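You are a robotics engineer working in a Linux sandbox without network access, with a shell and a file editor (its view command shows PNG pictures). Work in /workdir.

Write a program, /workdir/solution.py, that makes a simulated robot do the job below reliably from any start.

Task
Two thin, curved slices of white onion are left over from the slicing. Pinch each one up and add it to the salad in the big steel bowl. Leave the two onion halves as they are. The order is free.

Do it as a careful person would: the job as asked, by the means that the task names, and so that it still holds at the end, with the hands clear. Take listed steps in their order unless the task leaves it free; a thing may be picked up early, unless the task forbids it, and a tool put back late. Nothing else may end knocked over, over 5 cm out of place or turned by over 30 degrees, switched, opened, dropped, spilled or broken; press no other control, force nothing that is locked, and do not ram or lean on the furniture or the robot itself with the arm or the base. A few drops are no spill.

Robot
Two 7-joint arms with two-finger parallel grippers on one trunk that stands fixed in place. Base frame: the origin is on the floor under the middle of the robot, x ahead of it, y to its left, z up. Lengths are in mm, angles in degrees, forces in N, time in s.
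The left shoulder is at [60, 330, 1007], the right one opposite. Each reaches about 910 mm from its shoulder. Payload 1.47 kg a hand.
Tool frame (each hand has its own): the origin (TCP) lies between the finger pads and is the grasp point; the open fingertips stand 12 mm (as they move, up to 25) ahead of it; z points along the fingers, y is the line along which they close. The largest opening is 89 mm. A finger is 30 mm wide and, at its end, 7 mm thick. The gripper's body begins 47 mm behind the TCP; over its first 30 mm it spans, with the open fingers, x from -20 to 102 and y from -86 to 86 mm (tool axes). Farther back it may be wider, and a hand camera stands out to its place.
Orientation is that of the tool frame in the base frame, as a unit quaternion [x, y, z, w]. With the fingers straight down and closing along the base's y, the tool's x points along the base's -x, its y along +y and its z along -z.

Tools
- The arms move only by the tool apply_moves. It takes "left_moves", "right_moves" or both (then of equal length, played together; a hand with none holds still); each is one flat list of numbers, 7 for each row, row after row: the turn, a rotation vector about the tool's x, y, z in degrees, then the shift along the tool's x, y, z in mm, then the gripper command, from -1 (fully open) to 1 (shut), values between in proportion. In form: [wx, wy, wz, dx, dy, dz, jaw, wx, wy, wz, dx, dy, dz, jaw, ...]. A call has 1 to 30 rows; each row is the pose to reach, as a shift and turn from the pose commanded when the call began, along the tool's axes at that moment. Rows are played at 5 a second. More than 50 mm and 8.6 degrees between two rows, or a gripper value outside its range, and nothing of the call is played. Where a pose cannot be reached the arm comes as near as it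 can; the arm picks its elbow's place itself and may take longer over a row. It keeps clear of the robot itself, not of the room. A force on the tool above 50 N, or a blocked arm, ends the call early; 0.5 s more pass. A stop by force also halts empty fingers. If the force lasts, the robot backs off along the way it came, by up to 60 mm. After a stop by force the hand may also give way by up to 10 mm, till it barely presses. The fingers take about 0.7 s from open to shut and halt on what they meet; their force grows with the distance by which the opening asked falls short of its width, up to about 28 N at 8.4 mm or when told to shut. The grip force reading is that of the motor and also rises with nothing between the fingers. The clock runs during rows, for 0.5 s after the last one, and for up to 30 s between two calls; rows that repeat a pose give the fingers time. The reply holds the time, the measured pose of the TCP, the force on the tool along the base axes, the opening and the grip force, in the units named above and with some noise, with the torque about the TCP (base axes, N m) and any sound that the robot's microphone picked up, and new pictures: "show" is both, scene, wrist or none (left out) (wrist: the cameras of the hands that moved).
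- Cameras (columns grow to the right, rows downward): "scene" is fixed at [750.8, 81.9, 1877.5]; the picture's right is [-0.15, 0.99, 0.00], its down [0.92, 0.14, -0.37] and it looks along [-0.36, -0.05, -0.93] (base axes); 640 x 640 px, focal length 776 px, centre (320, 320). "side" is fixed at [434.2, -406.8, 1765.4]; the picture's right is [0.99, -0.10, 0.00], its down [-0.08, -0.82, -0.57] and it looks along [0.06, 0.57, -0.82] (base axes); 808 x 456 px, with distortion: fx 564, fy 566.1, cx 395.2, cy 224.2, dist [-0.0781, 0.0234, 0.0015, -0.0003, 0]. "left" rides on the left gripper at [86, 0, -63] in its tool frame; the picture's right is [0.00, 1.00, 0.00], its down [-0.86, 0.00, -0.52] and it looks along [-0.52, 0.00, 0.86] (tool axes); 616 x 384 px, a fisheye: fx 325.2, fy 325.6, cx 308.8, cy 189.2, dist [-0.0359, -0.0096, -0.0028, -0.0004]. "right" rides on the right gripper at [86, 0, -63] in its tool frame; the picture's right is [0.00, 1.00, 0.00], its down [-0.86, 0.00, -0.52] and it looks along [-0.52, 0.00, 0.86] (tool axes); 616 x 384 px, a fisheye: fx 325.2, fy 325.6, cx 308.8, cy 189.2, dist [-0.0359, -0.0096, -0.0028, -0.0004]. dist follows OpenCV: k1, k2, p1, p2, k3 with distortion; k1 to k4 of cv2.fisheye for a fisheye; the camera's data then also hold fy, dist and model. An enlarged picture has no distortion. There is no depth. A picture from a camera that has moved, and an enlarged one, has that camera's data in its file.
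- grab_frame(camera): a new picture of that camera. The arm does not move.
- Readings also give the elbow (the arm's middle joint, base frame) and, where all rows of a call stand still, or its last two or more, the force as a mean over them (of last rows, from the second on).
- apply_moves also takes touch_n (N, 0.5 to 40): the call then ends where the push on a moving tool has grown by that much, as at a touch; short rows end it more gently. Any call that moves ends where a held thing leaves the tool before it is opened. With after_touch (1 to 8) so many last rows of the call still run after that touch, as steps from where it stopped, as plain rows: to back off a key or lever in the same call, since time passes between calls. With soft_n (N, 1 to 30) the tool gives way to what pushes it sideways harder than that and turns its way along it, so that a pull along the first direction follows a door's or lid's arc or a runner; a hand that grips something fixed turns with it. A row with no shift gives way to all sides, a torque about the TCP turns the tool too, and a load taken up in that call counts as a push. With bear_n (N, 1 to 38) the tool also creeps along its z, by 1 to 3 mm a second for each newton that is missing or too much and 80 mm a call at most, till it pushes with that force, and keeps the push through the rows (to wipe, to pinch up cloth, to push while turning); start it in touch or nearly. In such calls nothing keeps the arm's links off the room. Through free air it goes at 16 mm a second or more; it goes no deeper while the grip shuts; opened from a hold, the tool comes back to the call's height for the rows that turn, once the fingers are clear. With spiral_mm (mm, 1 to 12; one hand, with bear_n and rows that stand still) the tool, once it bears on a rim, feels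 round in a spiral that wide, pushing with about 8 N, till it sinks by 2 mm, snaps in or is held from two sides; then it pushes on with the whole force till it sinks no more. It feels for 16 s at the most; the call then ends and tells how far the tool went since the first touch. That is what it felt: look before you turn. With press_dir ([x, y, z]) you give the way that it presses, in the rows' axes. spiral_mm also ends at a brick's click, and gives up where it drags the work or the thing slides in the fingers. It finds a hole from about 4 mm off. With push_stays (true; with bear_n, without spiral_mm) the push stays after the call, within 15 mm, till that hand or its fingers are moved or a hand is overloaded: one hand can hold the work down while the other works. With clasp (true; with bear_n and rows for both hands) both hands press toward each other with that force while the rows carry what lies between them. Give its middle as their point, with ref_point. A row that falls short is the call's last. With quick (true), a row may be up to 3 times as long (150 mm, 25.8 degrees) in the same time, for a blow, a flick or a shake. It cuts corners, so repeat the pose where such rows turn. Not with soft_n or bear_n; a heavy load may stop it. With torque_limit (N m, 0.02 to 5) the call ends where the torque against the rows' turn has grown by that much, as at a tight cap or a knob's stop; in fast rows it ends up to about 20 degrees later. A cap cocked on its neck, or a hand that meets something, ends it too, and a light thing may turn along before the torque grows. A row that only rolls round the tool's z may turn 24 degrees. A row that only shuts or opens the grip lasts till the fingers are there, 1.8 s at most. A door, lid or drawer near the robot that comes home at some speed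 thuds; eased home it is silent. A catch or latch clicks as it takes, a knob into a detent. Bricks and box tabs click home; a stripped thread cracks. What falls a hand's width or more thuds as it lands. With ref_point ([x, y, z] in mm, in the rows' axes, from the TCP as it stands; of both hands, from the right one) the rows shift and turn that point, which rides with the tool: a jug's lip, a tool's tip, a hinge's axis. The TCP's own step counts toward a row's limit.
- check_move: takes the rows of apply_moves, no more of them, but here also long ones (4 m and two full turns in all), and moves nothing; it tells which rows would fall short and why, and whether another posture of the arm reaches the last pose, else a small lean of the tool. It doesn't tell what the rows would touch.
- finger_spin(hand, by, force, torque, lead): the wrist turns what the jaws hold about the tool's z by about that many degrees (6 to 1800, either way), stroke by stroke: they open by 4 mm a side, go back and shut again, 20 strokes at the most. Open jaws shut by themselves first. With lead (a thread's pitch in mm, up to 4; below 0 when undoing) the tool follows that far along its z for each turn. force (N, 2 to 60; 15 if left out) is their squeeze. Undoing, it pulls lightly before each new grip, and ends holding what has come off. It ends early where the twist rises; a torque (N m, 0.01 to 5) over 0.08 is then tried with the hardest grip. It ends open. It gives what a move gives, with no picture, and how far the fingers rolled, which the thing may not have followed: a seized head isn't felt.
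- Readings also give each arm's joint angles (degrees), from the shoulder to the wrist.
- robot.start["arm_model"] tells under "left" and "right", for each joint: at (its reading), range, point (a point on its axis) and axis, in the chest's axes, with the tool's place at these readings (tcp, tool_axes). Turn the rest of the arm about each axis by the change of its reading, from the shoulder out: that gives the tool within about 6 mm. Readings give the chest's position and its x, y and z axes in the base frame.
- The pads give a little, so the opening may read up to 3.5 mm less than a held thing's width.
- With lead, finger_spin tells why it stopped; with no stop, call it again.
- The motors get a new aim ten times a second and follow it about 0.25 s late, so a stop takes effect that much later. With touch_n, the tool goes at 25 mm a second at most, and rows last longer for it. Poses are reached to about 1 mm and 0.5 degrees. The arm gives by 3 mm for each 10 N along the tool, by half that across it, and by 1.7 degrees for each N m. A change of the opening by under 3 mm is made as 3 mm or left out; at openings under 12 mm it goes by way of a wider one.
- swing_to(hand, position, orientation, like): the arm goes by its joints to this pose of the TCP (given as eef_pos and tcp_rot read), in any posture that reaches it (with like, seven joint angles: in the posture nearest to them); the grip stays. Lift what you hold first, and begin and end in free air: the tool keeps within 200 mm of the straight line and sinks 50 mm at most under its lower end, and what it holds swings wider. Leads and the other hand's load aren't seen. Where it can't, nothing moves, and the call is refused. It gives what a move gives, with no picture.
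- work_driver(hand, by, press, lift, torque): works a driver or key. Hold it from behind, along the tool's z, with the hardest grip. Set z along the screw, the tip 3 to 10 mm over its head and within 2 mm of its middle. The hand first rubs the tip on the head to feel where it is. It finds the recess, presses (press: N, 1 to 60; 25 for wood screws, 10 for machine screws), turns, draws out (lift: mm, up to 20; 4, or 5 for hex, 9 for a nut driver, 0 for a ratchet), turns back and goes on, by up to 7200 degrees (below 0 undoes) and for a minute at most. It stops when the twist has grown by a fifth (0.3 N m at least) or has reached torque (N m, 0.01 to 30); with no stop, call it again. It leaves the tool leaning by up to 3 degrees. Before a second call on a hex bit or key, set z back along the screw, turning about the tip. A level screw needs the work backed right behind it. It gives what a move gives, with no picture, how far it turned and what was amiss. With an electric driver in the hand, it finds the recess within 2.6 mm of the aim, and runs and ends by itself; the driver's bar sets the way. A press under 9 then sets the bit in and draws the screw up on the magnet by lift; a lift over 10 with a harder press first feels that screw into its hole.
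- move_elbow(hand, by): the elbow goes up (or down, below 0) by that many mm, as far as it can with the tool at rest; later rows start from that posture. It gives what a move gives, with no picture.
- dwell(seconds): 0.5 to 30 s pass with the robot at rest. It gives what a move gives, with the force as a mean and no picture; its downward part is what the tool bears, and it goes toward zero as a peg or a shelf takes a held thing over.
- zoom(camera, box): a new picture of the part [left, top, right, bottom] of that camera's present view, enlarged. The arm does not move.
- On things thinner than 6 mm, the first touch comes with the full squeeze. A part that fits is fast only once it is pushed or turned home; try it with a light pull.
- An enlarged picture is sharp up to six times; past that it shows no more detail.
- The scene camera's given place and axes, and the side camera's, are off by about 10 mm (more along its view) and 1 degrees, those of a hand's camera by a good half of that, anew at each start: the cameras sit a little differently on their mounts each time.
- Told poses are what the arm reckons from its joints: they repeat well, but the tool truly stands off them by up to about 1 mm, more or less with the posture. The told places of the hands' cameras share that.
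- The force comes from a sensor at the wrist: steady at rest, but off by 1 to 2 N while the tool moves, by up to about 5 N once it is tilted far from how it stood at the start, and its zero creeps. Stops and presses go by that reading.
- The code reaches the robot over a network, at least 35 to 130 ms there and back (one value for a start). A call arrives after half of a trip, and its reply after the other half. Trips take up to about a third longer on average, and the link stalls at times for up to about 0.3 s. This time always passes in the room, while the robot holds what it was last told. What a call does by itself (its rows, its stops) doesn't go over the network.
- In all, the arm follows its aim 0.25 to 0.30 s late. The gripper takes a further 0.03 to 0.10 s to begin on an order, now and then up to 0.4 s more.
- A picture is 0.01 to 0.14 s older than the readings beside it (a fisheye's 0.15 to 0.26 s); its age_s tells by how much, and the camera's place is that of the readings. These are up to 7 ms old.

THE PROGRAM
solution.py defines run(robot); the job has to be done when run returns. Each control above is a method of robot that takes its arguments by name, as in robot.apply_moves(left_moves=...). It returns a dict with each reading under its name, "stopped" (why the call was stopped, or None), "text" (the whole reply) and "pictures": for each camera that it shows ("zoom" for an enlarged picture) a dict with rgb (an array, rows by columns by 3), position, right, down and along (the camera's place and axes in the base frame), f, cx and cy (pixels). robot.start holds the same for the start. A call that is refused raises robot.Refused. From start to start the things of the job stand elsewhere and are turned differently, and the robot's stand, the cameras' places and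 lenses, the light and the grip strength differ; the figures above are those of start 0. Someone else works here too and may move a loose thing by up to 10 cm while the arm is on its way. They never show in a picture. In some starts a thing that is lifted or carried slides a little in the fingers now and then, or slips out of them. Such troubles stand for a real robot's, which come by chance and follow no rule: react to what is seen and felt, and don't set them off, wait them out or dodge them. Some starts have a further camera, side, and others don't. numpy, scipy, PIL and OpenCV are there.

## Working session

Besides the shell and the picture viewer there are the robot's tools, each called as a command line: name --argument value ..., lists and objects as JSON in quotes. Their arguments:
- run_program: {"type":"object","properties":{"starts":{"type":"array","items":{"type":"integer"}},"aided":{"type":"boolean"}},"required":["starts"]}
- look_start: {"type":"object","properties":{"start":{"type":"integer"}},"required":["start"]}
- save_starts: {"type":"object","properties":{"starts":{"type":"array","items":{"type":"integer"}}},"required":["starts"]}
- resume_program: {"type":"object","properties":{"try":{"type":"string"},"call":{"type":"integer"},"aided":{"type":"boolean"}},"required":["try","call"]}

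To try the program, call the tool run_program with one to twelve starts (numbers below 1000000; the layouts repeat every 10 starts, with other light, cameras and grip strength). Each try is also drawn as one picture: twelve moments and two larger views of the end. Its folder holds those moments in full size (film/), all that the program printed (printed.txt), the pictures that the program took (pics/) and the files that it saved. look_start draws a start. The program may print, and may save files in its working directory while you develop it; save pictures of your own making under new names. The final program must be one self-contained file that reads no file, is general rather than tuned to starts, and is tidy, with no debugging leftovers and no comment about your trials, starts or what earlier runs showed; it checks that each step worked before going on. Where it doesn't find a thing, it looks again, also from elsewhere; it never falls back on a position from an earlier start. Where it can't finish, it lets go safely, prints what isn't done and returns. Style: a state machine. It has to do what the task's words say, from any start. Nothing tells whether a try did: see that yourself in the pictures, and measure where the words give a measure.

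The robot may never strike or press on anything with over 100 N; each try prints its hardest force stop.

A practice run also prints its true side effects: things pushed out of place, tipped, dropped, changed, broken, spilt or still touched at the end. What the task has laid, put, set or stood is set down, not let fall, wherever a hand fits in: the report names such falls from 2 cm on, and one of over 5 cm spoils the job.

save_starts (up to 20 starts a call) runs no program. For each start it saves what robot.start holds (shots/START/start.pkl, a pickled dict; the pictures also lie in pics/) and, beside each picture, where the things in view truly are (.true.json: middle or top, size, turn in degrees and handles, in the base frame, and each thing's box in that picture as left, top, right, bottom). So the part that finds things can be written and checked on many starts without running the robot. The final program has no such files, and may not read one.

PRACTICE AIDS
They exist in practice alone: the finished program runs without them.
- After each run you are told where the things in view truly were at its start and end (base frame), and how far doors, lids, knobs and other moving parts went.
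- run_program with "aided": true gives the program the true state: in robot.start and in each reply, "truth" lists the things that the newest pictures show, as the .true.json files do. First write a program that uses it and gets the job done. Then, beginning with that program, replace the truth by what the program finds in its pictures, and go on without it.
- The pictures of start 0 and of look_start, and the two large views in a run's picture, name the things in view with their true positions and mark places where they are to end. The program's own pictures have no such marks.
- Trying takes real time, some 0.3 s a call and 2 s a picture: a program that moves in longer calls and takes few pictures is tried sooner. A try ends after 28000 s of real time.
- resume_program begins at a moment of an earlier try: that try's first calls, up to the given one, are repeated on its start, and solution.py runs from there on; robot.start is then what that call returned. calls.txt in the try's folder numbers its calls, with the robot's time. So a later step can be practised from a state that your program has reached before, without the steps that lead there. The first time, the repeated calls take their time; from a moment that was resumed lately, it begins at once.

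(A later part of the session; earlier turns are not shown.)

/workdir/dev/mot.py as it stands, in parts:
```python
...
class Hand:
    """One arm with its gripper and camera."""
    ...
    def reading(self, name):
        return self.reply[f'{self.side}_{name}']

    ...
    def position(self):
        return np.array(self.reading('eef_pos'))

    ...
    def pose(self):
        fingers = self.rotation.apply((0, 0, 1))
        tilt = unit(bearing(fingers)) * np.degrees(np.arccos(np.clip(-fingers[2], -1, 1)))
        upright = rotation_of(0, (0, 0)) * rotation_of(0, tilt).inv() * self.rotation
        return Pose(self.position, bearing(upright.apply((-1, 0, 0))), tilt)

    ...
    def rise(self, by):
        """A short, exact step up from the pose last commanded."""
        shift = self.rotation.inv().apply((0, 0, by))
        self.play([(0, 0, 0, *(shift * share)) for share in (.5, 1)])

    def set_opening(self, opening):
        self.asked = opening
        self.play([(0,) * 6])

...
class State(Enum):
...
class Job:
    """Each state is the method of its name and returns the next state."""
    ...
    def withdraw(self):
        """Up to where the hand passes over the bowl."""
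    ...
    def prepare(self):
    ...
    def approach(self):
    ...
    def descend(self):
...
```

run_program --starts '[4,14,20,21,22,23,25,27]'

```text
start 4: the program ran to its end; ended at 73 s after 55 calls; force stops 0; side effects: onion slice broken; picture: runs/012_start4/film.png
truly, at the start (base frame, mm): slice of onion middle [619.0, -209.0, 883.0], turned -110.0 degrees; big steel salad bowl middle [440.0, 70.0, 929.0], turned -90.0 degrees; slice of onion middle [623.0, -74.0, 883.0], turned 112.0 degrees; slice of tomato middle [365.0, 74.0, 921.0], turned -80.0 degrees; slice of tomato middle [409.0, 97.0, 919.0], turned -89.0 degrees; slice of tomato middle [374.0, 75.0, 916.0], turned -90.0 degrees; slice of tomato middle [441.0, 86.0, 918.0], turned -89.0 degrees; strip of chilli middle [427.0, 119.0, 916.0], turned -74.0 degrees; slice of tomato middle [395.0, 69.0, 910.0], turned -90.0 degrees; slice of tomato middle [415.0, 29.0, 917.0], turned -91.0 degrees; slice of tomato middle [387.0, -8.0, 926.0], turned -90.0 degrees; slice of tomato middle [430.0, 134.0, 919.0], turned -88.0 degrees; strip of chilli middle [365.0, 24.0, 918.0], turned -78.0 degrees; slice of tomato middle [406.0, 107.0, 911.0], turned -89.0 degrees; strip of chilli middle [436.0, 108.0, 914.0], turned -92.0 degrees; pinch of chopped herbs middle [363.0, 60.0, 917.0], turned -88.0 degrees
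truly, at the end (base frame, mm): slice of onion middle [620.0, -208.0, 883.0], turned -103.0 degrees; big steel salad bowl middle [440.0, 70.0, 929.0], turned -90.0 degrees; slice of onion middle [625.0, -74.0, 883.0], turned 112.0 degrees; half onion middle [734.0, -215.0, 895.0], turned -90.0 degrees; half onion middle [726.0, -124.0, 895.0], turned -90.0 degrees; pale blue saucer middle [655.0, -319.0, 891.0], turned -90.0 degrees; red cutting mat middle [730.0, -114.0, 881.0], turned -92.0 degrees; scrap of coriander leaf middle [727.0, -80.0, 882.0], turned -90.0 degrees; scrap of coriander leaf middle [629.0, -31.0, 883.0], turned -90.0 degrees; flake of onion skin middle [580.0, -27.0, 881.0], turned -90.0 degrees; scrap of coriander leaf middle [736.0, -61.0, 883.0], turned -90.0 degrees; bit of coriander stalk middle [679.0, -10.0, 882.0], turned -90.0 degrees; strip of chilli middle [783.0, -318.0, 896.0], turned -88.0 degrees; scrap of coriander leaf middle [663.0, 2.0, 883.0], turned -90.0 degrees; strip of chilli middle [790.0, -321.0, 895.0], turned -89.0 degrees; scrap of coriander leaf middle [703.0, -10.0, 883.0], turned -90.0 degrees
h 1.4 12:12.0/0.0,0.0 11:11.2/1.3,1.3 10:10.4/2.4,1.9 9:10.1/4.2,3.7
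h 1.7 12:11.5/0.1,0.1 11:11.5/0.1,0.0 10:11.2/5.4,4.9 9:10.9/8.8,8.6

start 14: the program crashed; ended at 33 s after 21 calls; force stops 0; side effects: onion slice broken; onion slice is still touched; picture: runs/012_start14/film.png
truly, at the start (base frame, mm): slice of onion middle [619.0, -209.0, 883.0], turned -110.0 degrees; big steel salad bowl middle [440.0, 70.0, 929.0], turned -90.0 degrees; slice of onion middle [623.0, -74.0, 883.0], turned 112.0 degrees; slice of tomato middle [365.0, 74.0, 921.0], turned -80.0 degrees; slice of tomato middle [374.0, 75.0, 916.0], turned -90.0 degrees; strip of chilli middle [365.0, 24.0, 918.0], turned -78.0 degrees; slice of tomato middle [387.0, -8.0, 926.0], turned -90.0 degrees; crumb of minced pork middle [369.0, 47.0, 910.0], turned -89.0 degrees; slice of tomato middle [409.0, 97.0, 919.0], turned -89.0 degrees; pinch of chopped herbs middle [363.0, 60.0, 917.0], turned -88.0 degrees; slice of tomato middle [395.0, 69.0, 910.0], turned -90.0 degrees; pinch of chopped herbs middle [373.0, 106.0, 915.0], turned -91.0 degrees; slice of tomato middle [393.0, 18.0, 914.0], turned -92.0 degrees; slice of tomato middle [415.0, 29.0, 917.0], turned -91.0 degrees; slice of tomato middle [406.0, 107.0, 911.0], turned -89.0 degrees; strip of chilli middle [427.0, 119.0, 916.0], turned -74.0 degrees
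truly, at the end (base frame, mm): slice of onion middle [620.0, -209.0, 883.0], turned -110.0 degrees; big steel salad bowl middle [440.0, 70.0, 929.0], turned -90.0 degrees; slice of onion middle [632.0, -74.0, 883.0], turned 111.0 degrees; scrap of coriander leaf middle [630.0, -31.0, 883.0], turned -90.0 degrees; flake of onion skin middle [580.0, -27.0, 881.0], turned -90.0 degrees; bit of coriander stalk middle [681.0, -10.0, 882.0], turned -90.0 degrees; scrap of coriander leaf middle [665.0, 2.0, 883.0], turned -90.0 degrees; scrap of coriander leaf middle [729.0, -80.0, 882.0], turned -90.0 degrees; scrap of coriander leaf middle [705.0, -10.0, 883.0], turned -90.0 degrees; half onion middle [728.0, -124.0, 895.0], turned -90.0 degrees; scrap of coriander leaf middle [738.0, -61.0, 883.0], turned -90.0 degrees; red cutting mat middle [732.0, -114.0, 881.0], turned -92.0 degrees; scrap of coriander leaf middle [710.0, 4.0, 884.0], turned -90.0 degrees; scrap of coriander leaf middle [736.0, -28.0, 883.0], turned -90.0 degrees; scrap of coriander leaf middle [707.0, 20.0, 883.0], turned -90.0 degrees; scrap of coriander leaf middle [727.0, 1.0, 883.0], turned -90.0 degrees
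Traceback (most recent call last):
  File "solution.py", line 722, in run
    H.set_opening(17); H.set_opening(w); a = H.reading('grip_force'); H.play([(0,) * 6] * 4)
                                                                      ~~~~~~^^^^^^^^^^^^^^^^
  File "solution.py", line 711, in p2
    t = play(self, rows, **o)
  File "solution.py", line 382, in play
    raise Slipped(stopped)
<run_path>.Slipped: stopped in row 1 (right hand): the held thing left the tool; the commanded pose is now the measured one

start 20: the program crashed; ended at 32 s after 19 calls; force stops 0; side effects: onion slice broken; onion slice is still touched; picture: runs/012_start20/film.png
truly, at the start (base frame, mm): slice of onion middle [686.0, -123.0, 883.0], turned 59.0 degrees; big steel salad bowl middle [490.0, 170.0, 929.0], turned -90.0 degrees; slice of onion middle [686.0, -30.0, 883.0], turned -32.0 degrees; slice of tomato middle [437.0, 92.0, 926.0], turned -90.0 degrees; strip of chilli middle [415.0, 124.0, 918.0], turned -78.0 degrees; slice of tomato middle [415.0, 174.0, 921.0], turned -80.0 degrees; slice of tomato middle [424.0, 175.0, 916.0], turned -90.0 degrees; crumb of minced pork middle [419.0, 147.0, 910.0], turned -89.0 degrees; slice of tomato middle [443.0, 118.0, 914.0], turned -92.0 degrees; pinch of chopped herbs middle [413.0, 160.0, 917.0], turned -88.0 degrees; slice of tomato middle [465.0, 129.0, 917.0], turned -91.0 degrees; slice of tomato middle [445.0, 169.0, 910.0], turned -90.0 degrees; pinch of chopped herbs middle [434.0, 126.0, 903.0], turned -90.0 degrees; pinch of chopped herbs middle [423.0, 206.0, 915.0], turned -91.0 degrees; slice of tomato middle [459.0, 197.0, 919.0], turned -89.0 degrees; pinch of chopped herbs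 middle [454.0, 149.0, 903.0], turned -90.0 degrees
truly, at the end (base frame, mm): slice of onion middle [686.0, -123.0, 883.0], turned 57.0 degrees; big steel salad bowl middle [490.0, 170.0, 929.0], turned -90.0 degrees; slice of onion middle [686.0, -30.0, 883.0], turned -32.0 degrees; pale blue saucer middle [705.0, -219.0, 891.0], turned -90.0 degrees; half onion middle [784.0, -115.0, 895.0], turned -90.0 degrees; half onion middle [776.0, -24.0, 895.0], turned -90.0 degrees; red cutting mat middle [780.0, -14.0, 881.0], turned -92.0 degrees; strip of chilli middle [833.0, -218.0, 896.0], turned -88.0 degrees; lilac dish of chilli strips middle [834.0, -228.0, 890.0], turned -90.0 degrees; strip of chilli middle [840.0, -221.0, 895.0], turned -89.0 degrees; top drawer middle [589.0, -115.0, 764.0], slid to 0.0 (shut 0.0, open 475.0); strip of chilli middle [857.0, -233.0, 901.0], turned -90.0 degrees; strip of chilli middle [857.0, -237.0, 899.0], turned -91.0 degrees; flake of onion skin middle [630.0, 73.0, 881.0], turned -90.0 degrees; scrap of coriander leaf middle [713.0, 102.0, 883.0], turned -90.0 degrees; scrap of coriander leaf middle [758.0, 104.0, 884.0], turned -90.0 degrees
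truly, parts that move: top drawer slides from 0 (shut) to 475 (open) mm: 0 at the start, 0 to 0 on the way, 0 at the end
Traceback (most recent call last):
  File "solution.py", line 722, in run
    H.set_opening(17); H.set_opening(w); a = H.reading('grip_force'); H.play([(0,) * 6] * 4)
                                                                      ~~~~~~^^^^^^^^^^^^^^^^
  File "solution.py", line 711, in p2
    t = play(self, rows, **o)
  File "solution.py", line 382, in play
    raise Slipped(stopped)
<run_path>.Slipped: stopped in row 2 (right hand): the held thing left the tool; the commanded pose is now the measured one

start 21: the program crashed; ended at 32 s after 21 calls; force stops 0; side effects: onion slice broken; onion slice is still touched; picture: runs/012_start21/film.png
truly, at the start (base frame, mm): slice of onion middle [690.0, -100.0, 883.0], turned -90.0 degrees; big steel salad bowl middle [467.0, 176.0, 929.0], turned 8.0 degrees; slice of onion middle [690.0, -20.0, 883.0], turned -90.0 degrees; slice of tomato middle [405.0, 157.0, 919.0], turned 10.0 degrees; strip of chilli middle [420.0, 156.0, 916.0], turned 24.0 degrees; slice of tomato middle [396.0, 163.0, 915.0], turned 10.0 degrees; strip of chilli middle [410.0, 189.0, 919.0], turned 17.0 degrees; strip of chilli middle [395.0, 197.0, 917.0], turned 13.0 degrees; slice of tomato middle [444.0, 142.0, 919.0], turned 9.0 degrees; strip of chilli middle [399.0, 203.0, 916.0], turned 16.0 degrees; strip of chilli middle [418.0, 198.0, 917.0], turned 1.0 degrees; strip of chilli middle [430.0, 166.0, 914.0], turned 6.0 degrees; strip of chilli middle [436.0, 193.0, 917.0], turned 9.0 degrees; slice of tomato middle [451.0, 174.0, 918.0], turned 9.0 degrees; slice of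 tomato middle [423.0, 165.0, 910.0], turned 8.0 degrees; slice of tomato middle [435.0, 137.0, 911.0], turned 9.0 degrees
truly, at the end (base frame, mm): slice of onion middle [690.0, -100.0, 883.0], turned -90.0 degrees; big steel salad bowl middle [467.0, 176.0, 929.0], turned 8.0 degrees; slice of onion middle [688.0, -19.0, 884.0], turned -90.0 degrees; scrap of coriander leaf middle [679.0, 69.0, 883.0], turned -90.0 degrees; half onion middle [776.0, -24.0, 895.0], turned -90.0 degrees; red cutting mat middle [780.0, -14.0, 881.0], turned -92.0 degrees; flake of onion skin middle [630.0, 73.0, 881.0], turned -90.0 degrees; scrap of coriander leaf middle [777.0, 20.0, 882.0], turned -90.0 degrees; bit of coriander stalk middle [729.0, 90.0, 882.0], turned -90.0 degrees; scrap of coriander leaf middle [786.0, 39.0, 883.0], turned -90.0 degrees; scrap of coriander leaf middle [713.0, 102.0, 883.0], turned -90.0 degrees; scrap of coriander leaf middle [753.0, 90.0, 883.0], turned -90.0 degrees; scrap of coriander leaf middle [784.0, 72.0, 883.0], turned -90.0 degrees; scrap of coriander leaf middle [758.0, 104.0, 884.0], turned -90.0 degrees; half onion middle [784.0, -115.0, 895.0], turned -90.0 degrees; scrap of coriander leaf middle [775.0, 101.0, 883.0], turned -90.0 degrees
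Traceback (most recent call last):
  File "solution.py", line 722, in run
    H.set_opening(17); H.set_opening(w); a = H.reading('grip_force'); H.play([(0,) * 6] * 4)
                                                                      ~~~~~~^^^^^^^^^^^^^^^^
  File "solution.py", line 711, in p2
    t = play(self, rows, **o)
  File "solution.py", line 382, in play
    raise Slipped(stopped)
<run_path>.Slipped: stopped in row 4 (right hand): the held thing left the tool; the commanded pose is now the measured one

start 22: the program crashed; ended at 35 s after 21 calls; force stops 0; side effects: onion slice broken; onion slice is still touched; picture: runs/012_start22/film.png
truly, at the start (base frame, mm): slice of onion middle [649.0, -218.0, 883.0], turned -64.0 degrees; big steel salad bowl middle [402.0, 73.0, 929.0], turned 180.0 degrees; slice of onion middle [644.0, -92.0, 883.0], turned 38.0 degrees; strip of chilli middle [376.0, 42.0, 922.0], turned 180.0 degrees; slice of tomato middle [418.0, 72.0, 918.0], turned -179.0 degrees; slice of tomato middle [324.0, 126.0, 926.0], turned -180.0 degrees; strip of chilli middle [422.0, 54.0, 917.0], turned -169.0 degrees; slice of tomato middle [361.0, 98.0, 917.0], turned 179.0 degrees; slice of tomato middle [389.0, 44.0, 916.0], turned -180.0 degrees; strip of chilli middle [430.0, 52.0, 917.0], turned -180.0 degrees; slice of tomato middle [430.0, 103.0, 919.0], turned -179.0 degrees; strip of chilli middle [368.0, 63.0, 913.0], turned -173.0 degrees; slice of tomato middle [400.0, 72.0, 911.0], turned 180.0 degrees; slice of tomato middle [407.0, 148.0, 921.0], turned -170.0 degrees; strip of chilli middle [456.0, 52.0, 919.0], turned -171.0 degrees; strip of chilli middle [447.0, 44.0, 917.0], turned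 173.0 degrees
truly, at the end (base frame, mm): slice of onion middle [649.0, -218.0, 883.0], turned -64.0 degrees; big steel salad bowl middle [402.0, 73.0, 929.0], turned 180.0 degrees; slice of onion middle [644.0, -91.0, 883.0], turned 40.0 degrees; scrap of coriander leaf middle [628.0, -31.0, 883.0], turned -90.0 degrees; half onion middle [726.0, -124.0, 895.0], turned -90.0 degrees; scrap of coriander leaf middle [727.0, -80.0, 882.0], turned -90.0 degrees; red cutting mat middle [730.0, -114.0, 881.0], turned -92.0 degrees; bit of coriander stalk middle [679.0, -10.0, 882.0], turned -90.0 degrees; flake of onion skin middle [580.0, -27.0, 881.0], turned -90.0 degrees; scrap of coriander leaf middle [736.0, -61.0, 883.0], turned -90.0 degrees; scrap of coriander leaf middle [663.0, 2.0, 883.0], turned -90.0 degrees; scrap of coriander leaf middle [703.0, -10.0, 883.0], turned -90.0 degrees; scrap of coriander leaf middle [734.0, -28.0, 883.0], turned -90.0 degrees; scrap of coriander leaf middle [708.0, 4.0, 884.0], turned -90.0 degrees; scrap of coriander leaf middle [725.0, 1.0, 883.0], turned -90.0 degrees; scrap of coriander leaf middle [705.0, 20.0, 883.0], turned -90.0 degrees
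Traceback (most recent call last):
  File "solution.py", line 722, in run
    H.set_opening(17); H.set_opening(w); a = H.reading('grip_force'); H.play([(0,) * 6] * 4)
                       ~~~~~~~~~~~~~^^^
  File "solution.py", line 413, in set_opening
    self.play([(0,) * 6])
    ~~~~~~~~~^^^^^^^^^^^^
  File "solution.py", line 711, in p2
    t = play(self, rows, **o)
  File "solution.py", line 382, in play
    raise Slipped(stopped)
<run_path>.Slipped: stopped in row 1 (right hand): the held thing left the tool; the commanded pose is now the measured one

start 23: the program crashed; ended at 32 s after 19 calls; force stops 0; side effects: onion slice broken; onion slice is still touched; picture: runs/012_start23/film.png
truly, at the start (base frame, mm): slice of onion middle [611.0, -217.0, 883.0], turned 108.0 degrees; big steel salad bowl middle [440.0, 70.0, 929.0], turned -90.0 degrees; slice of onion middle [661.0, -86.0, 883.0], turned -95.0 degrees; slice of tomato middle [365.0, 74.0, 921.0], turned -80.0 degrees; slice of tomato middle [374.0, 75.0, 916.0], turned -90.0 degrees; strip of chilli middle [365.0, 24.0, 918.0], turned -78.0 degrees; slice of tomato middle [387.0, -8.0, 926.0], turned -90.0 degrees; slice of tomato middle [409.0, 98.0, 919.0], turned -89.0 degrees; pinch of chopped herbs middle [363.0, 60.0, 917.0], turned -88.0 degrees; slice of tomato middle [395.0, 69.0, 910.0], turned -90.0 degrees; slice of tomato middle [393.0, 18.0, 914.0], turned -92.0 degrees; pinch of chopped herbs middle [373.0, 106.0, 915.0], turned -91.0 degrees; slice of tomato middle [415.0, 29.0, 917.0], turned -91.0 degrees; slice of tomato middle [406.0, 107.0, 911.0], turned -89.0 degrees; strip of chilli middle [427.0, 119.0, 916.0], turned -74.0 degrees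; slice of tomato middle [441.0, 86.0, 918.0], turned -89.0 degrees
truly, at the end (base frame, mm): slice of onion middle [611.0, -217.0, 883.0], turned 108.0 degrees; big steel salad bowl middle [440.0, 70.0, 929.0], turned -90.0 degrees; slice of onion middle [661.0, -86.0, 884.0], turned -94.0 degrees; scrap of coriander leaf middle [628.0, -31.0, 883.0], turned -90.0 degrees; scrap of coriander leaf middle [727.0, -80.0, 882.0], turned -90.0 degrees; bit of coriander stalk middle [679.0, -10.0, 882.0], turned -90.0 degrees; scrap of coriander leaf middle [663.0, 2.0, 883.0], turned -90.0 degrees; half onion middle [726.0, -124.0, 895.0], turned -90.0 degrees; red cutting mat middle [730.0, -114.0, 881.0], turned -92.0 degrees; scrap of coriander leaf middle [736.0, -61.0, 883.0], turned -90.0 degrees; scrap of coriander leaf middle [703.0, -10.0, 883.0], turned -90.0 degrees; flake of onion skin middle [580.0, -27.0, 881.0], turned -90.0 degrees; scrap of coriander leaf middle [734.0, -27.0, 883.0], turned -90.0 degrees; scrap of coriander leaf middle [708.0, 4.0, 884.0], turned -90.0 degrees; scrap of coriander leaf middle [725.0, 1.0, 883.0], turned -90.0 degrees; scrap of coriander leaf middle [705.0, 20.0, 883.0], turned -90.0 degrees
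Traceback (most recent call last):
  File "solution.py", line 722, in run
    H.set_opening(17); H.set_opening(w); a = H.reading('grip_force'); H.play([(0,) * 6] * 4)
                       ~~~~~~~~~~~~~^^^
  File "solution.py", line 413, in set_opening
    self.play([(0,) * 6])
    ~~~~~~~~~^^^^^^^^^^^^
  File "solution.py", line 711, in p2
    t = play(self, rows, **o)
  File "solution.py", line 382, in play
    raise Slipped(stopped)
<run_path>.Slipped: stopped in row 1 (right hand): the held thing left the tool; the commanded pose is now the measured one

start 25: the program ran to its end; ended at 68 s after 50 calls; force stops 0; side effects: none; picture: runs/012_start25/film.png
truly, at the start (base frame, mm): slice of onion middle [690.0, -150.0, 883.0], turned -90.0 degrees; big steel salad bowl middle [485.0, 113.0, 929.0], turned 89.0 degrees; slice of onion middle [677.0, -41.0, 883.0], turned 106.0 degrees; slice of tomato middle [427.0, 124.0, 911.0], turned 89.0 degrees; slice of tomato middle [430.0, 76.0, 912.0], turned 89.0 degrees; strip of chilli middle [454.0, 139.0, 922.0], turned 90.0 degrees; pinch of chopped herbs middle [419.0, 106.0, 903.0], turned 89.0 degrees; strip of chilli middle [448.0, 50.0, 916.0], turned 97.0 degrees; strip of chilli middle [456.0, 68.0, 917.0], turned 82.0 degrees; slice of tomato middle [456.0, 126.0, 916.0], turned 90.0 degrees; strip of chilli middle [453.0, 45.0, 917.0], turned 94.0 degrees; strip of chilli middle [464.0, 85.0, 917.0], turned 90.0 degrees; strip of chilli middle [464.0, 59.0, 919.0], turned 98.0 degrees; strip of chilli middle [466.0, 94.0, 917.0], turned 100.0 degrees; pinch of chopped herbs middle [426.0, 71.0, 903.0], turned 89.0 degrees; pinch of chopped herbs middle [423.0, 145.0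, 903.0], turned 89.0 degrees
truly, at the end (base frame, mm): slice of onion middle [691.0, -150.0, 883.0], turned -89.0 degrees; big steel salad bowl middle [485.0, 113.0, 929.0], turned 89.0 degrees; slice of onion middle [678.0, -41.0, 883.0], turned 103.0 degrees; half onion middle [784.0, -165.0, 895.0], turned -90.0 degrees; half onion middle [776.0, -74.0, 895.0], turned -90.0 degrees; pale blue saucer middle [705.0, -269.0, 891.0], turned -90.0 degrees; red cutting mat middle [780.0, -64.0, 881.0], turned -92.0 degrees; scrap of coriander leaf middle [777.0, -30.0, 882.0], turned -90.0 degrees; scrap of coriander leaf middle [678.0, 19.0, 883.0], turned -90.0 degrees; scrap of coriander leaf middle [786.0, -11.0, 883.0], turned -90.0 degrees; flake of onion skin middle [630.0, 23.0, 881.0], turned -90.0 degrees; strip of chilli middle [833.0, -268.0, 896.0], turned -88.0 degrees; bit of coriander stalk middle [729.0, 40.0, 882.0], turned -90.0 degrees; strip of chilli middle [840.0, -270.0, 895.0], turned -89.0 degrees; scrap of coriander leaf middle [784.0, 23.0, 883.0], turned -90.0 degrees; lilac dish of chilli strips middle [834.0, -277.0, 890.0], turned -90.0 degrees
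truly, parts that move: top drawer slides from 0 (shut) to 475 (open) mm: 0 at the start, 0 to 0 on the way, 0 at the end
h 0.9 12:11.5/0.0,0.0 11:11.2/0.7,0.9 10:10.8/2.1,1.8 9:10.4/9.5,10.2
h 1.8 12:12.2/0.9,0.1 11:11.9/2.2,1.6 10:11.5/4.4,4.3 9:11.5/6.4,6.0

start 27: the program crashed; ended at 67 s after 47 calls; force stops 0; side effects: onion slice is still touched; picture: runs/012_start27/film.png
truly, at the start (base frame, mm): slice of onion middle [658.0, -163.0, 883.0], turned 61.0 degrees; big steel salad bowl middle [459.0, 115.0, 929.0], turned -86.0 degrees; slice of onion middle [693.0, -30.0, 883.0], turned 46.0 degrees; slice of tomato middle [412.0, 33.0, 926.0], turned -86.0 degrees; strip of chilli middle [387.0, 63.0, 918.0], turned -74.0 degrees; slice of tomato middle [416.0, 60.0, 914.0], turned -88.0 degrees; strip of chilli middle [473.0, 37.0, 909.0], turned -69.0 degrees; slice of tomato middle [384.0, 114.0, 921.0], turned -76.0 degrees; pinch of chopped herbs middle [431.0, 50.0, 903.0], turned -86.0 degrees; slice of tomato middle [437.0, 73.0, 917.0], turned -87.0 degrees; slice of tomato middle [392.0, 115.0, 916.0], turned -86.0 degrees; pinch of chopped herbs middle [406.0, 67.0, 903.0], turned -86.0 degrees; pinch of chopped herbs middle [470.0, 49.0, 903.0], turned -86.0 degrees; pinch of chopped herbs middle [383.0, 100.0, 917.0], turned -84.0 degrees; slice of tomato middle [427.0, 140.0, 919.0], turned -85.0 degrees; slice of tomato middle [414.0, 111.0, 910.0], turned -86.0 degrees
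truly, at the end (base frame, mm): slice of onion middle [660.0, -163.0, 883.0], turned 55.0 degrees; big steel salad bowl middle [459.0, 115.0, 929.0], turned -86.0 degrees; slice of onion middle [695.0, -34.0, 883.0], turned 43.0 degrees; pale blue saucer middle [705.0, -269.0, 891.0], turned -90.0 degrees; half onion middle [784.0, -165.0, 895.0], turned -90.0 degrees; half onion middle [776.0, -74.0, 895.0], turned -90.0 degrees; red cutting mat middle [780.0, -64.0, 881.0], turned -92.0 degrees; top drawer middle [589.0, -165.0, 764.0], slid to 0.0 (shut 0.0, open 475.0); strip of chilli middle [833.0, -268.0, 896.0], turned -88.0 degrees; lilac dish of chilli strips middle [834.0, -278.0, 890.0], turned -90.0 degrees; strip of chilli middle [840.0, -271.0, 895.0], turned -89.0 degrees; flake of onion skin middle [630.0, 23.0, 881.0], turned -90.0 degrees; scrap of coriander leaf middle [758.0, 54.0, 884.0], turned -90.0 degrees; scrap of coriander leaf middle [775.0, 51.0, 883.0], turned -90.0 degrees; strip of chilli middle [473.0, 37.0, 909.0], turned -69.0 degrees; steel spoon middle [934.0, -240.0, 926.0], turned -117.0 degrees
truly, parts that move: top drawer slides from 0 (shut) to 475 (open) mm: 0 at the start, 0 to 0 on the way, 0 at the end
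h 3.2 12:11.9/0.0,0.4 11:10.9/0.4,0.5 10:9.9/0.0,0.0 9:8.2/0.0,0.0
Traceback (most recent call last):
  File "solution.py", line 722, in run
    H.set_opening(17); H.set_opening(w); a = H.reading('grip_force'); H.play([(0,) * 6] * 4)
                       ~~~~~~~~~~~~~^^^
  File "solution.py", line 413, in set_opening
    self.play([(0,) * 6])
    ~~~~~~~~~^^^^^^^^^^^^
  File "solution.py", line 711, in p2
    t = play(self, rows, **o)
  File "solution.py", line 382, in play
    raise Slipped(stopped)
<run_path>.Slipped: stopped in row 1 (right hand): the held thing left the tool; the commanded pose is now the measured one
```

```bash
cd /workdir; for s in 14 20 21 22 23; do echo $s $(awk '{printf "%s%s ", $1, substr($4,1,1)}' runs/012_start$s/calls.txt); done; cat > dev/e9.py <<'E'

def run(robot):
    J = Job(robot); J.prepare(); H = J.hand
    play = Hand.play; Z = []
    def p2(self, rows, **o):
        try: t = play(self, rows, **o)
        except Slipped: Z.append('slip'); return False
        if t: Z.append(self.position[2])
        return t
    Hand.play = p2
    for k, onion in enumerate(list(J.waiting)):
        J.onion = onion
        if J.approach() is State.DESCEND and J.descend() is State.PINCH:
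            H = J.hand; z0 = Z[-1]
            out = ['z0 %.1f h0 %.1f tilt %s' % (z0, H.position[2] - z0, H.pose.tilt.round(1))]
            H.rise(z0 + 2.0 - H.position[2])
            for i in range(7):
                H.set_opening(17); H.set_opening(10); a = H.reading('grip_force'); H.play([(0,) * 6] * 4)
                out.append(f"h{H.position[2] - z0:.1f}:{H.reading('width')}/{a},{H.reading('grip_force')},F{H.reading('force')[2]}")
                if Z[-1] == 'slip' or max(a, H.reading('grip_force')) > 11: out.append('KICK'); break
                H.set_opening(17); H.rise(-.3)
            print(*out)
            H.set_opening(30)
        J.withdraw()
E
cat dev/vis.py dev/mot.py dev/e9.py > solution.py
```

```text
14 1a 2a 3g 4a 5g 6a 7g 8g 9a 10a 11a 12g 13a 14a 15a 16a 17a 18a 19a 20a 21a
20 1a 2a 3g 4a 5g 6a 7a 8g 9g 10a 11a 12a 13g 14a 15a 16a 17a 18a 19a
21 1a 2a 3g 4a 5g 6a 7g 8g 9a 10a 11a 12g 13a 14a 15a 16a 17a 18a 19a 20a 21a
22 1a 2a 3g 4a 5g 6a 7a 8g 9g 10a 11a 12a 13g 14a 15a 16a 17a 18a 19a 20a 21a
23 1a 2a 3g 4a 5g 6a 7g 8a 9a 10a 11g 12a 13a 14a 15a 16a 17a 18a 19a
```

run_program --starts '[20,21,23,1]'

```text
start 20: the program ran to its end; ended at 112 s after 81 calls; force stops 0; side effects: none; picture: runs/013_start20/film.png
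truly, at the start (base frame, mm): slice of onion middle [686.0, -123.0, 883.0], turned 59.0 degrees; big steel salad bowl middle [490.0, 170.0, 929.0], turned -90.0 degrees; slice of onion middle [686.0, -30.0, 883.0], turned -32.0 degrees; slice of tomato middle [437.0, 92.0, 926.0], turned -90.0 degrees; strip of chilli middle [415.0, 124.0, 918.0], turned -78.0 degrees; slice of tomato middle [415.0, 174.0, 921.0], turned -80.0 degrees; slice of tomato middle [424.0, 175.0, 916.0], turned -90.0 degrees; crumb of minced pork middle [419.0, 147.0, 910.0], turned -89.0 degrees; slice of tomato middle [443.0, 118.0, 914.0], turned -92.0 degrees; pinch of chopped herbs middle [413.0, 160.0, 917.0], turned -88.0 degrees; slice of tomato middle [465.0, 129.0, 917.0], turned -91.0 degrees; slice of tomato middle [445.0, 169.0, 910.0], turned -90.0 degrees; pinch of chopped herbs middle [434.0, 126.0, 903.0], turned -90.0 degrees; pinch of chopped herbs middle [423.0, 206.0, 915.0], turned -91.0 degrees; slice of tomato middle [459.0, 197.0, 919.0], turned -89.0 degrees; pinch of chopped herbs middle [454.0, 149.0, 903.0], turned -90.0 degrees
truly, at the end (base frame, mm): slice of onion middle [689.0, -135.0, 898.0], turned 32.0 degrees; big steel salad bowl middle [490.0, 170.0, 929.0], turned -90.0 degrees; slice of onion middle [685.0, -31.0, 883.0], turned -31.0 degrees; half onion middle [776.0, -24.0, 895.0], turned -90.0 degrees; flake of onion skin middle [630.0, 73.0, 881.0], turned -90.0 degrees; red cutting mat middle [780.0, -14.0, 881.0], turned -92.0 degrees; half onion middle [784.0, -115.0, 895.0], turned -90.0 degrees; scrap of coriander leaf middle [713.0, 102.0, 883.0], turned -90.0 degrees; scrap of coriander leaf middle [758.0, 104.0, 884.0], turned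 -90.0 degrees; pale blue saucer middle [705.0, -219.0, 891.0], turned -90.0 degrees; scrap of coriander leaf middle [775.0, 101.0, 883.0], turned -90.0 degrees; sliver of onion middle [720.0, -215.0, 885.0], turned -90.0 degrees; strip of chilli middle [499.0, 91.0, 909.0], turned -73.0 degrees; pinch of chopped herbs middle [532.0, 112.0, 903.0], turned -90.0 degrees; crumb of minced pork middle [491.0, 92.0, 911.0], turned -86.0 degrees; pinch of chopped herbs middle [553.0, 138.0, 903.0], turned -90.0 degrees
truly, parts that move: top drawer slides from 0 (shut) to 475 (open) mm: 0 at the start, 0 to 0 on the way, 0 at the end
z0 907.0 h0 1.5 tilt [0.1 0.1] h3.9:9.9/0.0,0.2,F2.6 h1.7:9.9/0.0,0.0,F0.0 h1.7:9.9/0.1,0.1,F0.1 h1.7:9.5/0.1,0.1,F0.0 h0.6:9.5/0.0,0.0,F0.1 h0.6:9.2/0.0,0.0,F0.2 h0.6:9.9/0.1,0.2,F0.2
z0 907.4 h0 0.6 tilt [-0.3  0.2] h3.3:9.2/0.5,0.1,F1.5 h3.2:10.5/0.1,0.0,F1.9 h3.3:10.5/0.0,0.1,F2.4 h1.5:10.5/2.3,1.8,F-0.1 KICK

start 21: the program ran to its end; ended at 76 s after 58 calls; force stops 0; side effects: onion slice broken; picture: runs/013_start21/film.png
truly, at the start (base frame, mm): slice of onion middle [690.0, -100.0, 883.0], turned -90.0 degrees; big steel salad bowl middle [467.0, 176.0, 929.0], turned 8.0 degrees; slice of onion middle [690.0, -20.0, 883.0], turned -90.0 degrees; slice of tomato middle [405.0, 157.0, 919.0], turned 10.0 degrees; strip of chilli middle [420.0, 156.0, 916.0], turned 24.0 degrees; slice of tomato middle [396.0, 163.0, 915.0], turned 10.0 degrees; strip of chilli middle [410.0, 189.0, 919.0], turned 17.0 degrees; strip of chilli middle [395.0, 197.0, 917.0], turned 13.0 degrees; slice of tomato middle [444.0, 142.0, 919.0], turned 9.0 degrees; strip of chilli middle [399.0, 203.0, 916.0], turned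 16.0 degrees; strip of chilli middle [418.0, 198.0, 917.0], turned 1.0 degrees; strip of chilli middle [430.0, 166.0, 914.0], turned 6.0 degrees; strip of chilli middle [436.0, 193.0, 917.0], turned 9.0 degrees; slice of tomato middle [451.0, 174.0, 918.0], turned 9.0 degrees; slice of tomato middle [423.0, 165.0, 910.0], turned 8.0 degrees; slice of tomato middle [435.0, 137.0, 911.0], turned 9.0 degrees
truly, at the end (base frame, mm): slice of onion middle [689.0, -99.0, 883.0], turned -89.0 degrees; big steel salad bowl middle [467.0, 176.0, 929.0], turned 8.0 degrees; slice of onion middle [689.0, -19.0, 883.0], turned -87.0 degrees; half onion middle [784.0, -115.0, 895.0], turned -90.0 degrees; half onion middle [776.0, -24.0, 895.0], turned -90.0 degrees; pale blue saucer middle [705.0, -219.0, 891.0], turned -90.0 degrees; red cutting mat middle [780.0, -14.0, 881.0], turned -92.0 degrees; scrap of coriander leaf middle [777.0, 20.0, 882.0], turned -90.0 degrees; scrap of coriander leaf middle [679.0, 69.0, 883.0], turned -90.0 degrees; scrap of coriander leaf middle [786.0, 39.0, 883.0], turned -90.0 degrees; flake of onion skin middle [630.0, 73.0, 881.0], turned -90.0 degrees; strip of chilli middle [833.0, -218.0, 896.0], turned -88.0 degrees; bit of coriander stalk middle [729.0, 90.0, 882.0], turned -90.0 degrees; strip of chilli middle [840.0, -221.0, 895.0], turned -89.0 degrees; scrap of coriander leaf middle [784.0, 72.0, 883.0], turned -90.0 degrees; scrap of coriander leaf middle [713.0, 102.0, 883.0], turned -90.0 degrees
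truly, parts that move: top drawer slides from 0 (shut) to 475 (open) mm: 0 at the start, 0 to 0 on the way, 0 at the end
z0 906.1 h0 1.1 tilt [ 0.  -0.3] h3.6:9.5/0.0,0.1,F2.7 h2.1:10.9/3.3,3.2,F0.1 h3.7:9.2/0.3,0.0,F2.8 h1.3:10.0/1.9,1.6,F0.2 KICK
z0 906.1 h0 1.4 tilt [-0.2 -0.1] h3.7:8.8/0.1,0.0,F3.3 h2.0:11.6/3.8,3.9,F0.2 h4.1:10.0/3.4,0.1,F1.5 KICK

start 23: the program ran to its end; ended at 93 s after 72 calls; force stops 0; side effects: onion slice broken; picture: runs/013_start23/film.png
truly, at the start (base frame, mm): slice of onion middle [611.0, -217.0, 883.0], turned 108.0 degrees; big steel salad bowl middle [440.0, 70.0, 929.0], turned -90.0 degrees; slice of onion middle [661.0, -86.0, 883.0], turned -95.0 degrees; slice of tomato middle [365.0, 74.0, 921.0], turned -80.0 degrees; slice of tomato middle [374.0, 75.0, 916.0], turned -90.0 degrees; strip of chilli middle [365.0, 24.0, 918.0], turned -78.0 degrees; slice of tomato middle [387.0, -8.0, 926.0], turned -90.0 degrees; slice of tomato middle [409.0, 98.0, 919.0], turned -89.0 degrees; pinch of chopped herbs middle [363.0, 60.0, 917.0], turned -88.0 degrees; slice of tomato middle [395.0, 69.0, 910.0], turned -90.0 degrees; slice of tomato middle [393.0, 18.0, 914.0], turned -92.0 degrees; pinch of chopped herbs middle [373.0, 106.0, 915.0], turned -91.0 degrees; slice of tomato middle [415.0, 29.0, 917.0], turned -91.0 degrees; slice of tomato middle [406.0, 107.0, 911.0], turned -89.0 degrees; strip of chilli middle [427.0, 119.0, 916.0], turned -74.0 degrees; slice of tomato middle [441.0, 86.0, 918.0], turned -89.0 degrees
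truly, at the end (base frame, mm): slice of onion middle [612.0, -217.0, 883.0], turned 106.0 degrees; big steel salad bowl middle [440.0, 70.0, 929.0], turned -90.0 degrees; slice of onion middle [659.0, -85.0, 883.0], turned -95.0 degrees; half onion middle [734.0, -215.0, 895.0], turned -90.0 degrees; pale blue saucer middle [655.0, -319.0, 891.0], turned -90.0 degrees; half onion middle [726.0, -124.0, 895.0], turned -90.0 degrees; red cutting mat middle [730.0, -114.0, 881.0], turned -92.0 degrees; scrap of coriander leaf middle [727.0, -80.0, 882.0], turned -90.0 degrees; strip of chilli middle [783.0, -318.0, 896.0], turned -88.0 degrees; strip of chilli middle [790.0, -320.0, 895.0], turned -89.0 degrees; scrap of coriander leaf middle [628.0, -31.0, 883.0], turned -90.0 degrees; lilac dish of chilli strips middle [784.0, -327.0, 890.0], turned -90.0 degrees; scrap of coriander leaf middle [736.0, -61.0, 883.0], turned -90.0 degrees; flake of onion skin middle [580.0, -27.0, 881.0], turned -90.0 degrees; strip of chilli middle [807.0, -333.0, 901.0], turned -90.0 degrees; strip of chilli middle [807.0, -337.0, 899.0], turned -91.0 degrees
truly, parts that move: top drawer slides from 0 (shut) to 475 (open) mm: 0 at the start, 0 to 0 on the way, 0 at the end
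z0 907.0 h0 0.8 tilt [0.1 0.1] h3.2:9.8/0.2,0.2,F2.8 h3.4:9.8/0.0,0.0,F2.4 h3.5:9.4/0.1,0.1,F2.5 h3.8:10.5/0.1,0.0,F0.7 KICK
z0 907.1 h0 1.1 tilt [-0.1  0.3] h3.7:9.8/0.4,0.0,F2.6 h3.6:9.4/0.1,0.0,F2.6 h3.4:10.5/0.3,0.1,F2.8 h1.4:11.3/5.1,5.2,F0.1 h1.4:11.7/3.6,3.5,F0.0 h1.2:10.9/24.8,2.2,F0.0 KICK

start 1: the program ran to its end; ended at 117 s after 97 calls; force stops 0; side effects: none; picture: runs/013_start1/film.png
truly, at the start (base frame, mm): slice of onion middle [690.0, -100.0, 883.0], turned -90.0 degrees; big steel salad bowl middle [467.0, 176.0, 929.0], turned 8.0 degrees; slice of onion middle [690.0, -20.0, 883.0], turned -90.0 degrees; slice of tomato middle [405.0, 157.0, 919.0], turned 10.0 degrees; strip of chilli middle [395.0, 197.0, 917.0], turned 13.0 degrees; strip of chilli middle [410.0, 189.0, 919.0], turned 17.0 degrees; slice of tomato middle [396.0, 163.0, 915.0], turned 10.0 degrees; strip of chilli middle [399.0, 203.0, 916.0], turned 16.0 degrees; strip of chilli middle [420.0, 156.0, 916.0], turned 24.0 degrees; strip of chilli middle [418.0, 198.0, 917.0], turned 1.0 degrees; strip of chilli middle [436.0, 193.0, 917.0], turned 9.0 degrees; strip of chilli middle [430.0, 166.0, 914.0], turned 6.0 degrees; slice of tomato middle [405.0, 195.0, 911.0], turned 5.0 degrees; slice of tomato middle [444.0, 142.0, 919.0], turned 9.0 degrees; strip of chilli middle [445.0, 192.0, 917.0], turned 19.0 degrees; slice of tomato middle [423.0, 165.0, 910.0], turned 8.0 degrees
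truly, at the end (base frame, mm): slice of onion middle [677.0, -96.0, 898.0], turned -120.0 degrees; big steel salad bowl middle [467.0, 176.0, 929.0], turned 8.0 degrees; slice of onion middle [679.0, -11.0, 897.0], turned -118.0 degrees; half onion middle [784.0, -115.0, 895.0], turned -90.0 degrees; half onion middle [776.0, -24.0, 895.0], turned -90.0 degrees; pale blue saucer middle [705.0, -219.0, 891.0], turned -90.0 degrees; red cutting mat middle [780.0, -14.0, 881.0], turned -92.0 degrees; scrap of coriander leaf middle [777.0, 20.0, 882.0], turned -90.0 degrees; scrap of coriander leaf middle [679.0, 69.0, 883.0], turned -90.0 degrees; scrap of coriander leaf middle [787.0, 39.0, 883.0], turned -90.0 degrees; flake of onion skin middle [630.0, 73.0, 881.0], turned -90.0 degrees; strip of chilli middle [833.0, -218.0, 896.0], turned -88.0 degrees; bit of coriander stalk middle [729.0, 90.0, 882.0], turned -90.0 degrees; strip of chilli middle [840.0, -221.0, 895.0], turned -89.0 degrees; lilac dish of chilli strips middle [834.0, -228.0, 890.0], turned -90.0 degrees; scrap of coriander leaf middle [784.0, 73.0, 883.0], turned -90.0 degrees
truly, parts that move: top drawer slides from 0 (shut) to 475 (open) mm: 0 at the start, 0 to 0 on the way, 0 at the end
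z0 906.4 h0 1.1 tilt [-0.1 -0.1] h3.6:9.6/0.1,0.1,F2.0 h3.8:9.2/0.1,0.0,F2.6 h1.8:10.3/0.1,0.1,F-0.1 h1.8:10.3/0.0,0.0,F-0.1 h0.8:10.3/0.0,0.2,F-0.2 h0.8:10.3/0.0,0.0,F-0.3 h0.8:10.3/0.1,0.0,F-0.5
z0 906.5 h0 1.0 tilt [-0.2 -0.1] h3.6:10.0/0.3,0.0,F2.5 h4.0:9.6/0.0,0.1,F2.5 h2.2:9.6/0.1,0.1,F-0.1 h1.3:9.2/0.0,0.1,F-0.1 h1.3:10.0/0.1,0.0,F-0.2 h1.3:10.0/0.0,0.0,F0.0 h0.6:10.0/0.1,0.1,F-0.3
```

```bash
cd /workdir; for s in 0 1 4; do cut -c1-400 runs/007_start$s/printed.txt | head -8; done; grep -n "grip" dev/e6.py | head; for s in 10 11 12 3 14 15 6 8 9; do echo $s $(cat runs/008_start$s/printed.txt | tr '\n' ';'); done
```

```text
12.5 16.8 12.0 28.0 12.0
12.25 16.0 12.0 28.0 12.0
12.0 16.0 12.0 28.0 12.0
11.75 16.0 12.0 28.0 12.0
11.5 16.0 12.0 28.0 12.0
11.25 14.8 10.8 28.0 10.8
11.0 14.8 10.8 28.0 10.8
10.75 14.8 10.8 28.0 10.8
12.5 16.8 12.8 27.6 12.8
12.25 15.6 12.0 27.6 12.0
12.0 15.6 11.5 27.6 11.5
11.75 15.6 11.5 27.6 11.5
11.5 15.6 11.5 27.6 11.5
11.25 14.8 10.8 27.6 10.8
11.0 14.8 10.8 27.6 10.8
10.75 14.8 10.8 27.6 10.8
12.5 16.8 12.9 28.0 12.9
12.25 16.0 12.0 28.0 12.0
12.0 16.0 12.0 28.0 12.0
11.75 16.0 12.0 28.0 12.0
11.5 16.0 12.0 28.0 12.0
11.25 14.8 10.9 28.0 10.9
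11.0 14.8 10.9 28.0 10.9
10.75 14.8 10.9 28.0 10.9
15:    A.grip(28)
21:        A.grip(w + 4); a = A.r['right_width']; A.grip(w); b = A.r['right_width']; A.grip(28); c_ = A.r['right_width']; A.grip(w); print(w, a, b, c_, A.r['right_width'])
10 12 12.1 0.0;11 11.6 1.5;None;
11 12 12.0 0.9;None;
12 12 12.5 0.8;11 12.2 1.4;None;
3 12 11.9 0.1;11 11.2 1.0;None;
14 12 12.2 0.1;11 11.0 1.4;None;
15 12 11.6 0.0;11 11.6 0.2;10 10.8 4.4;None;
6 12 12.1 0.1;11 11.2 1.1;None;
8 12 12.0 0.4;11 12.0 1.6;None;
9 12 12.0 0.0;11 11.5 1.3;None;
```

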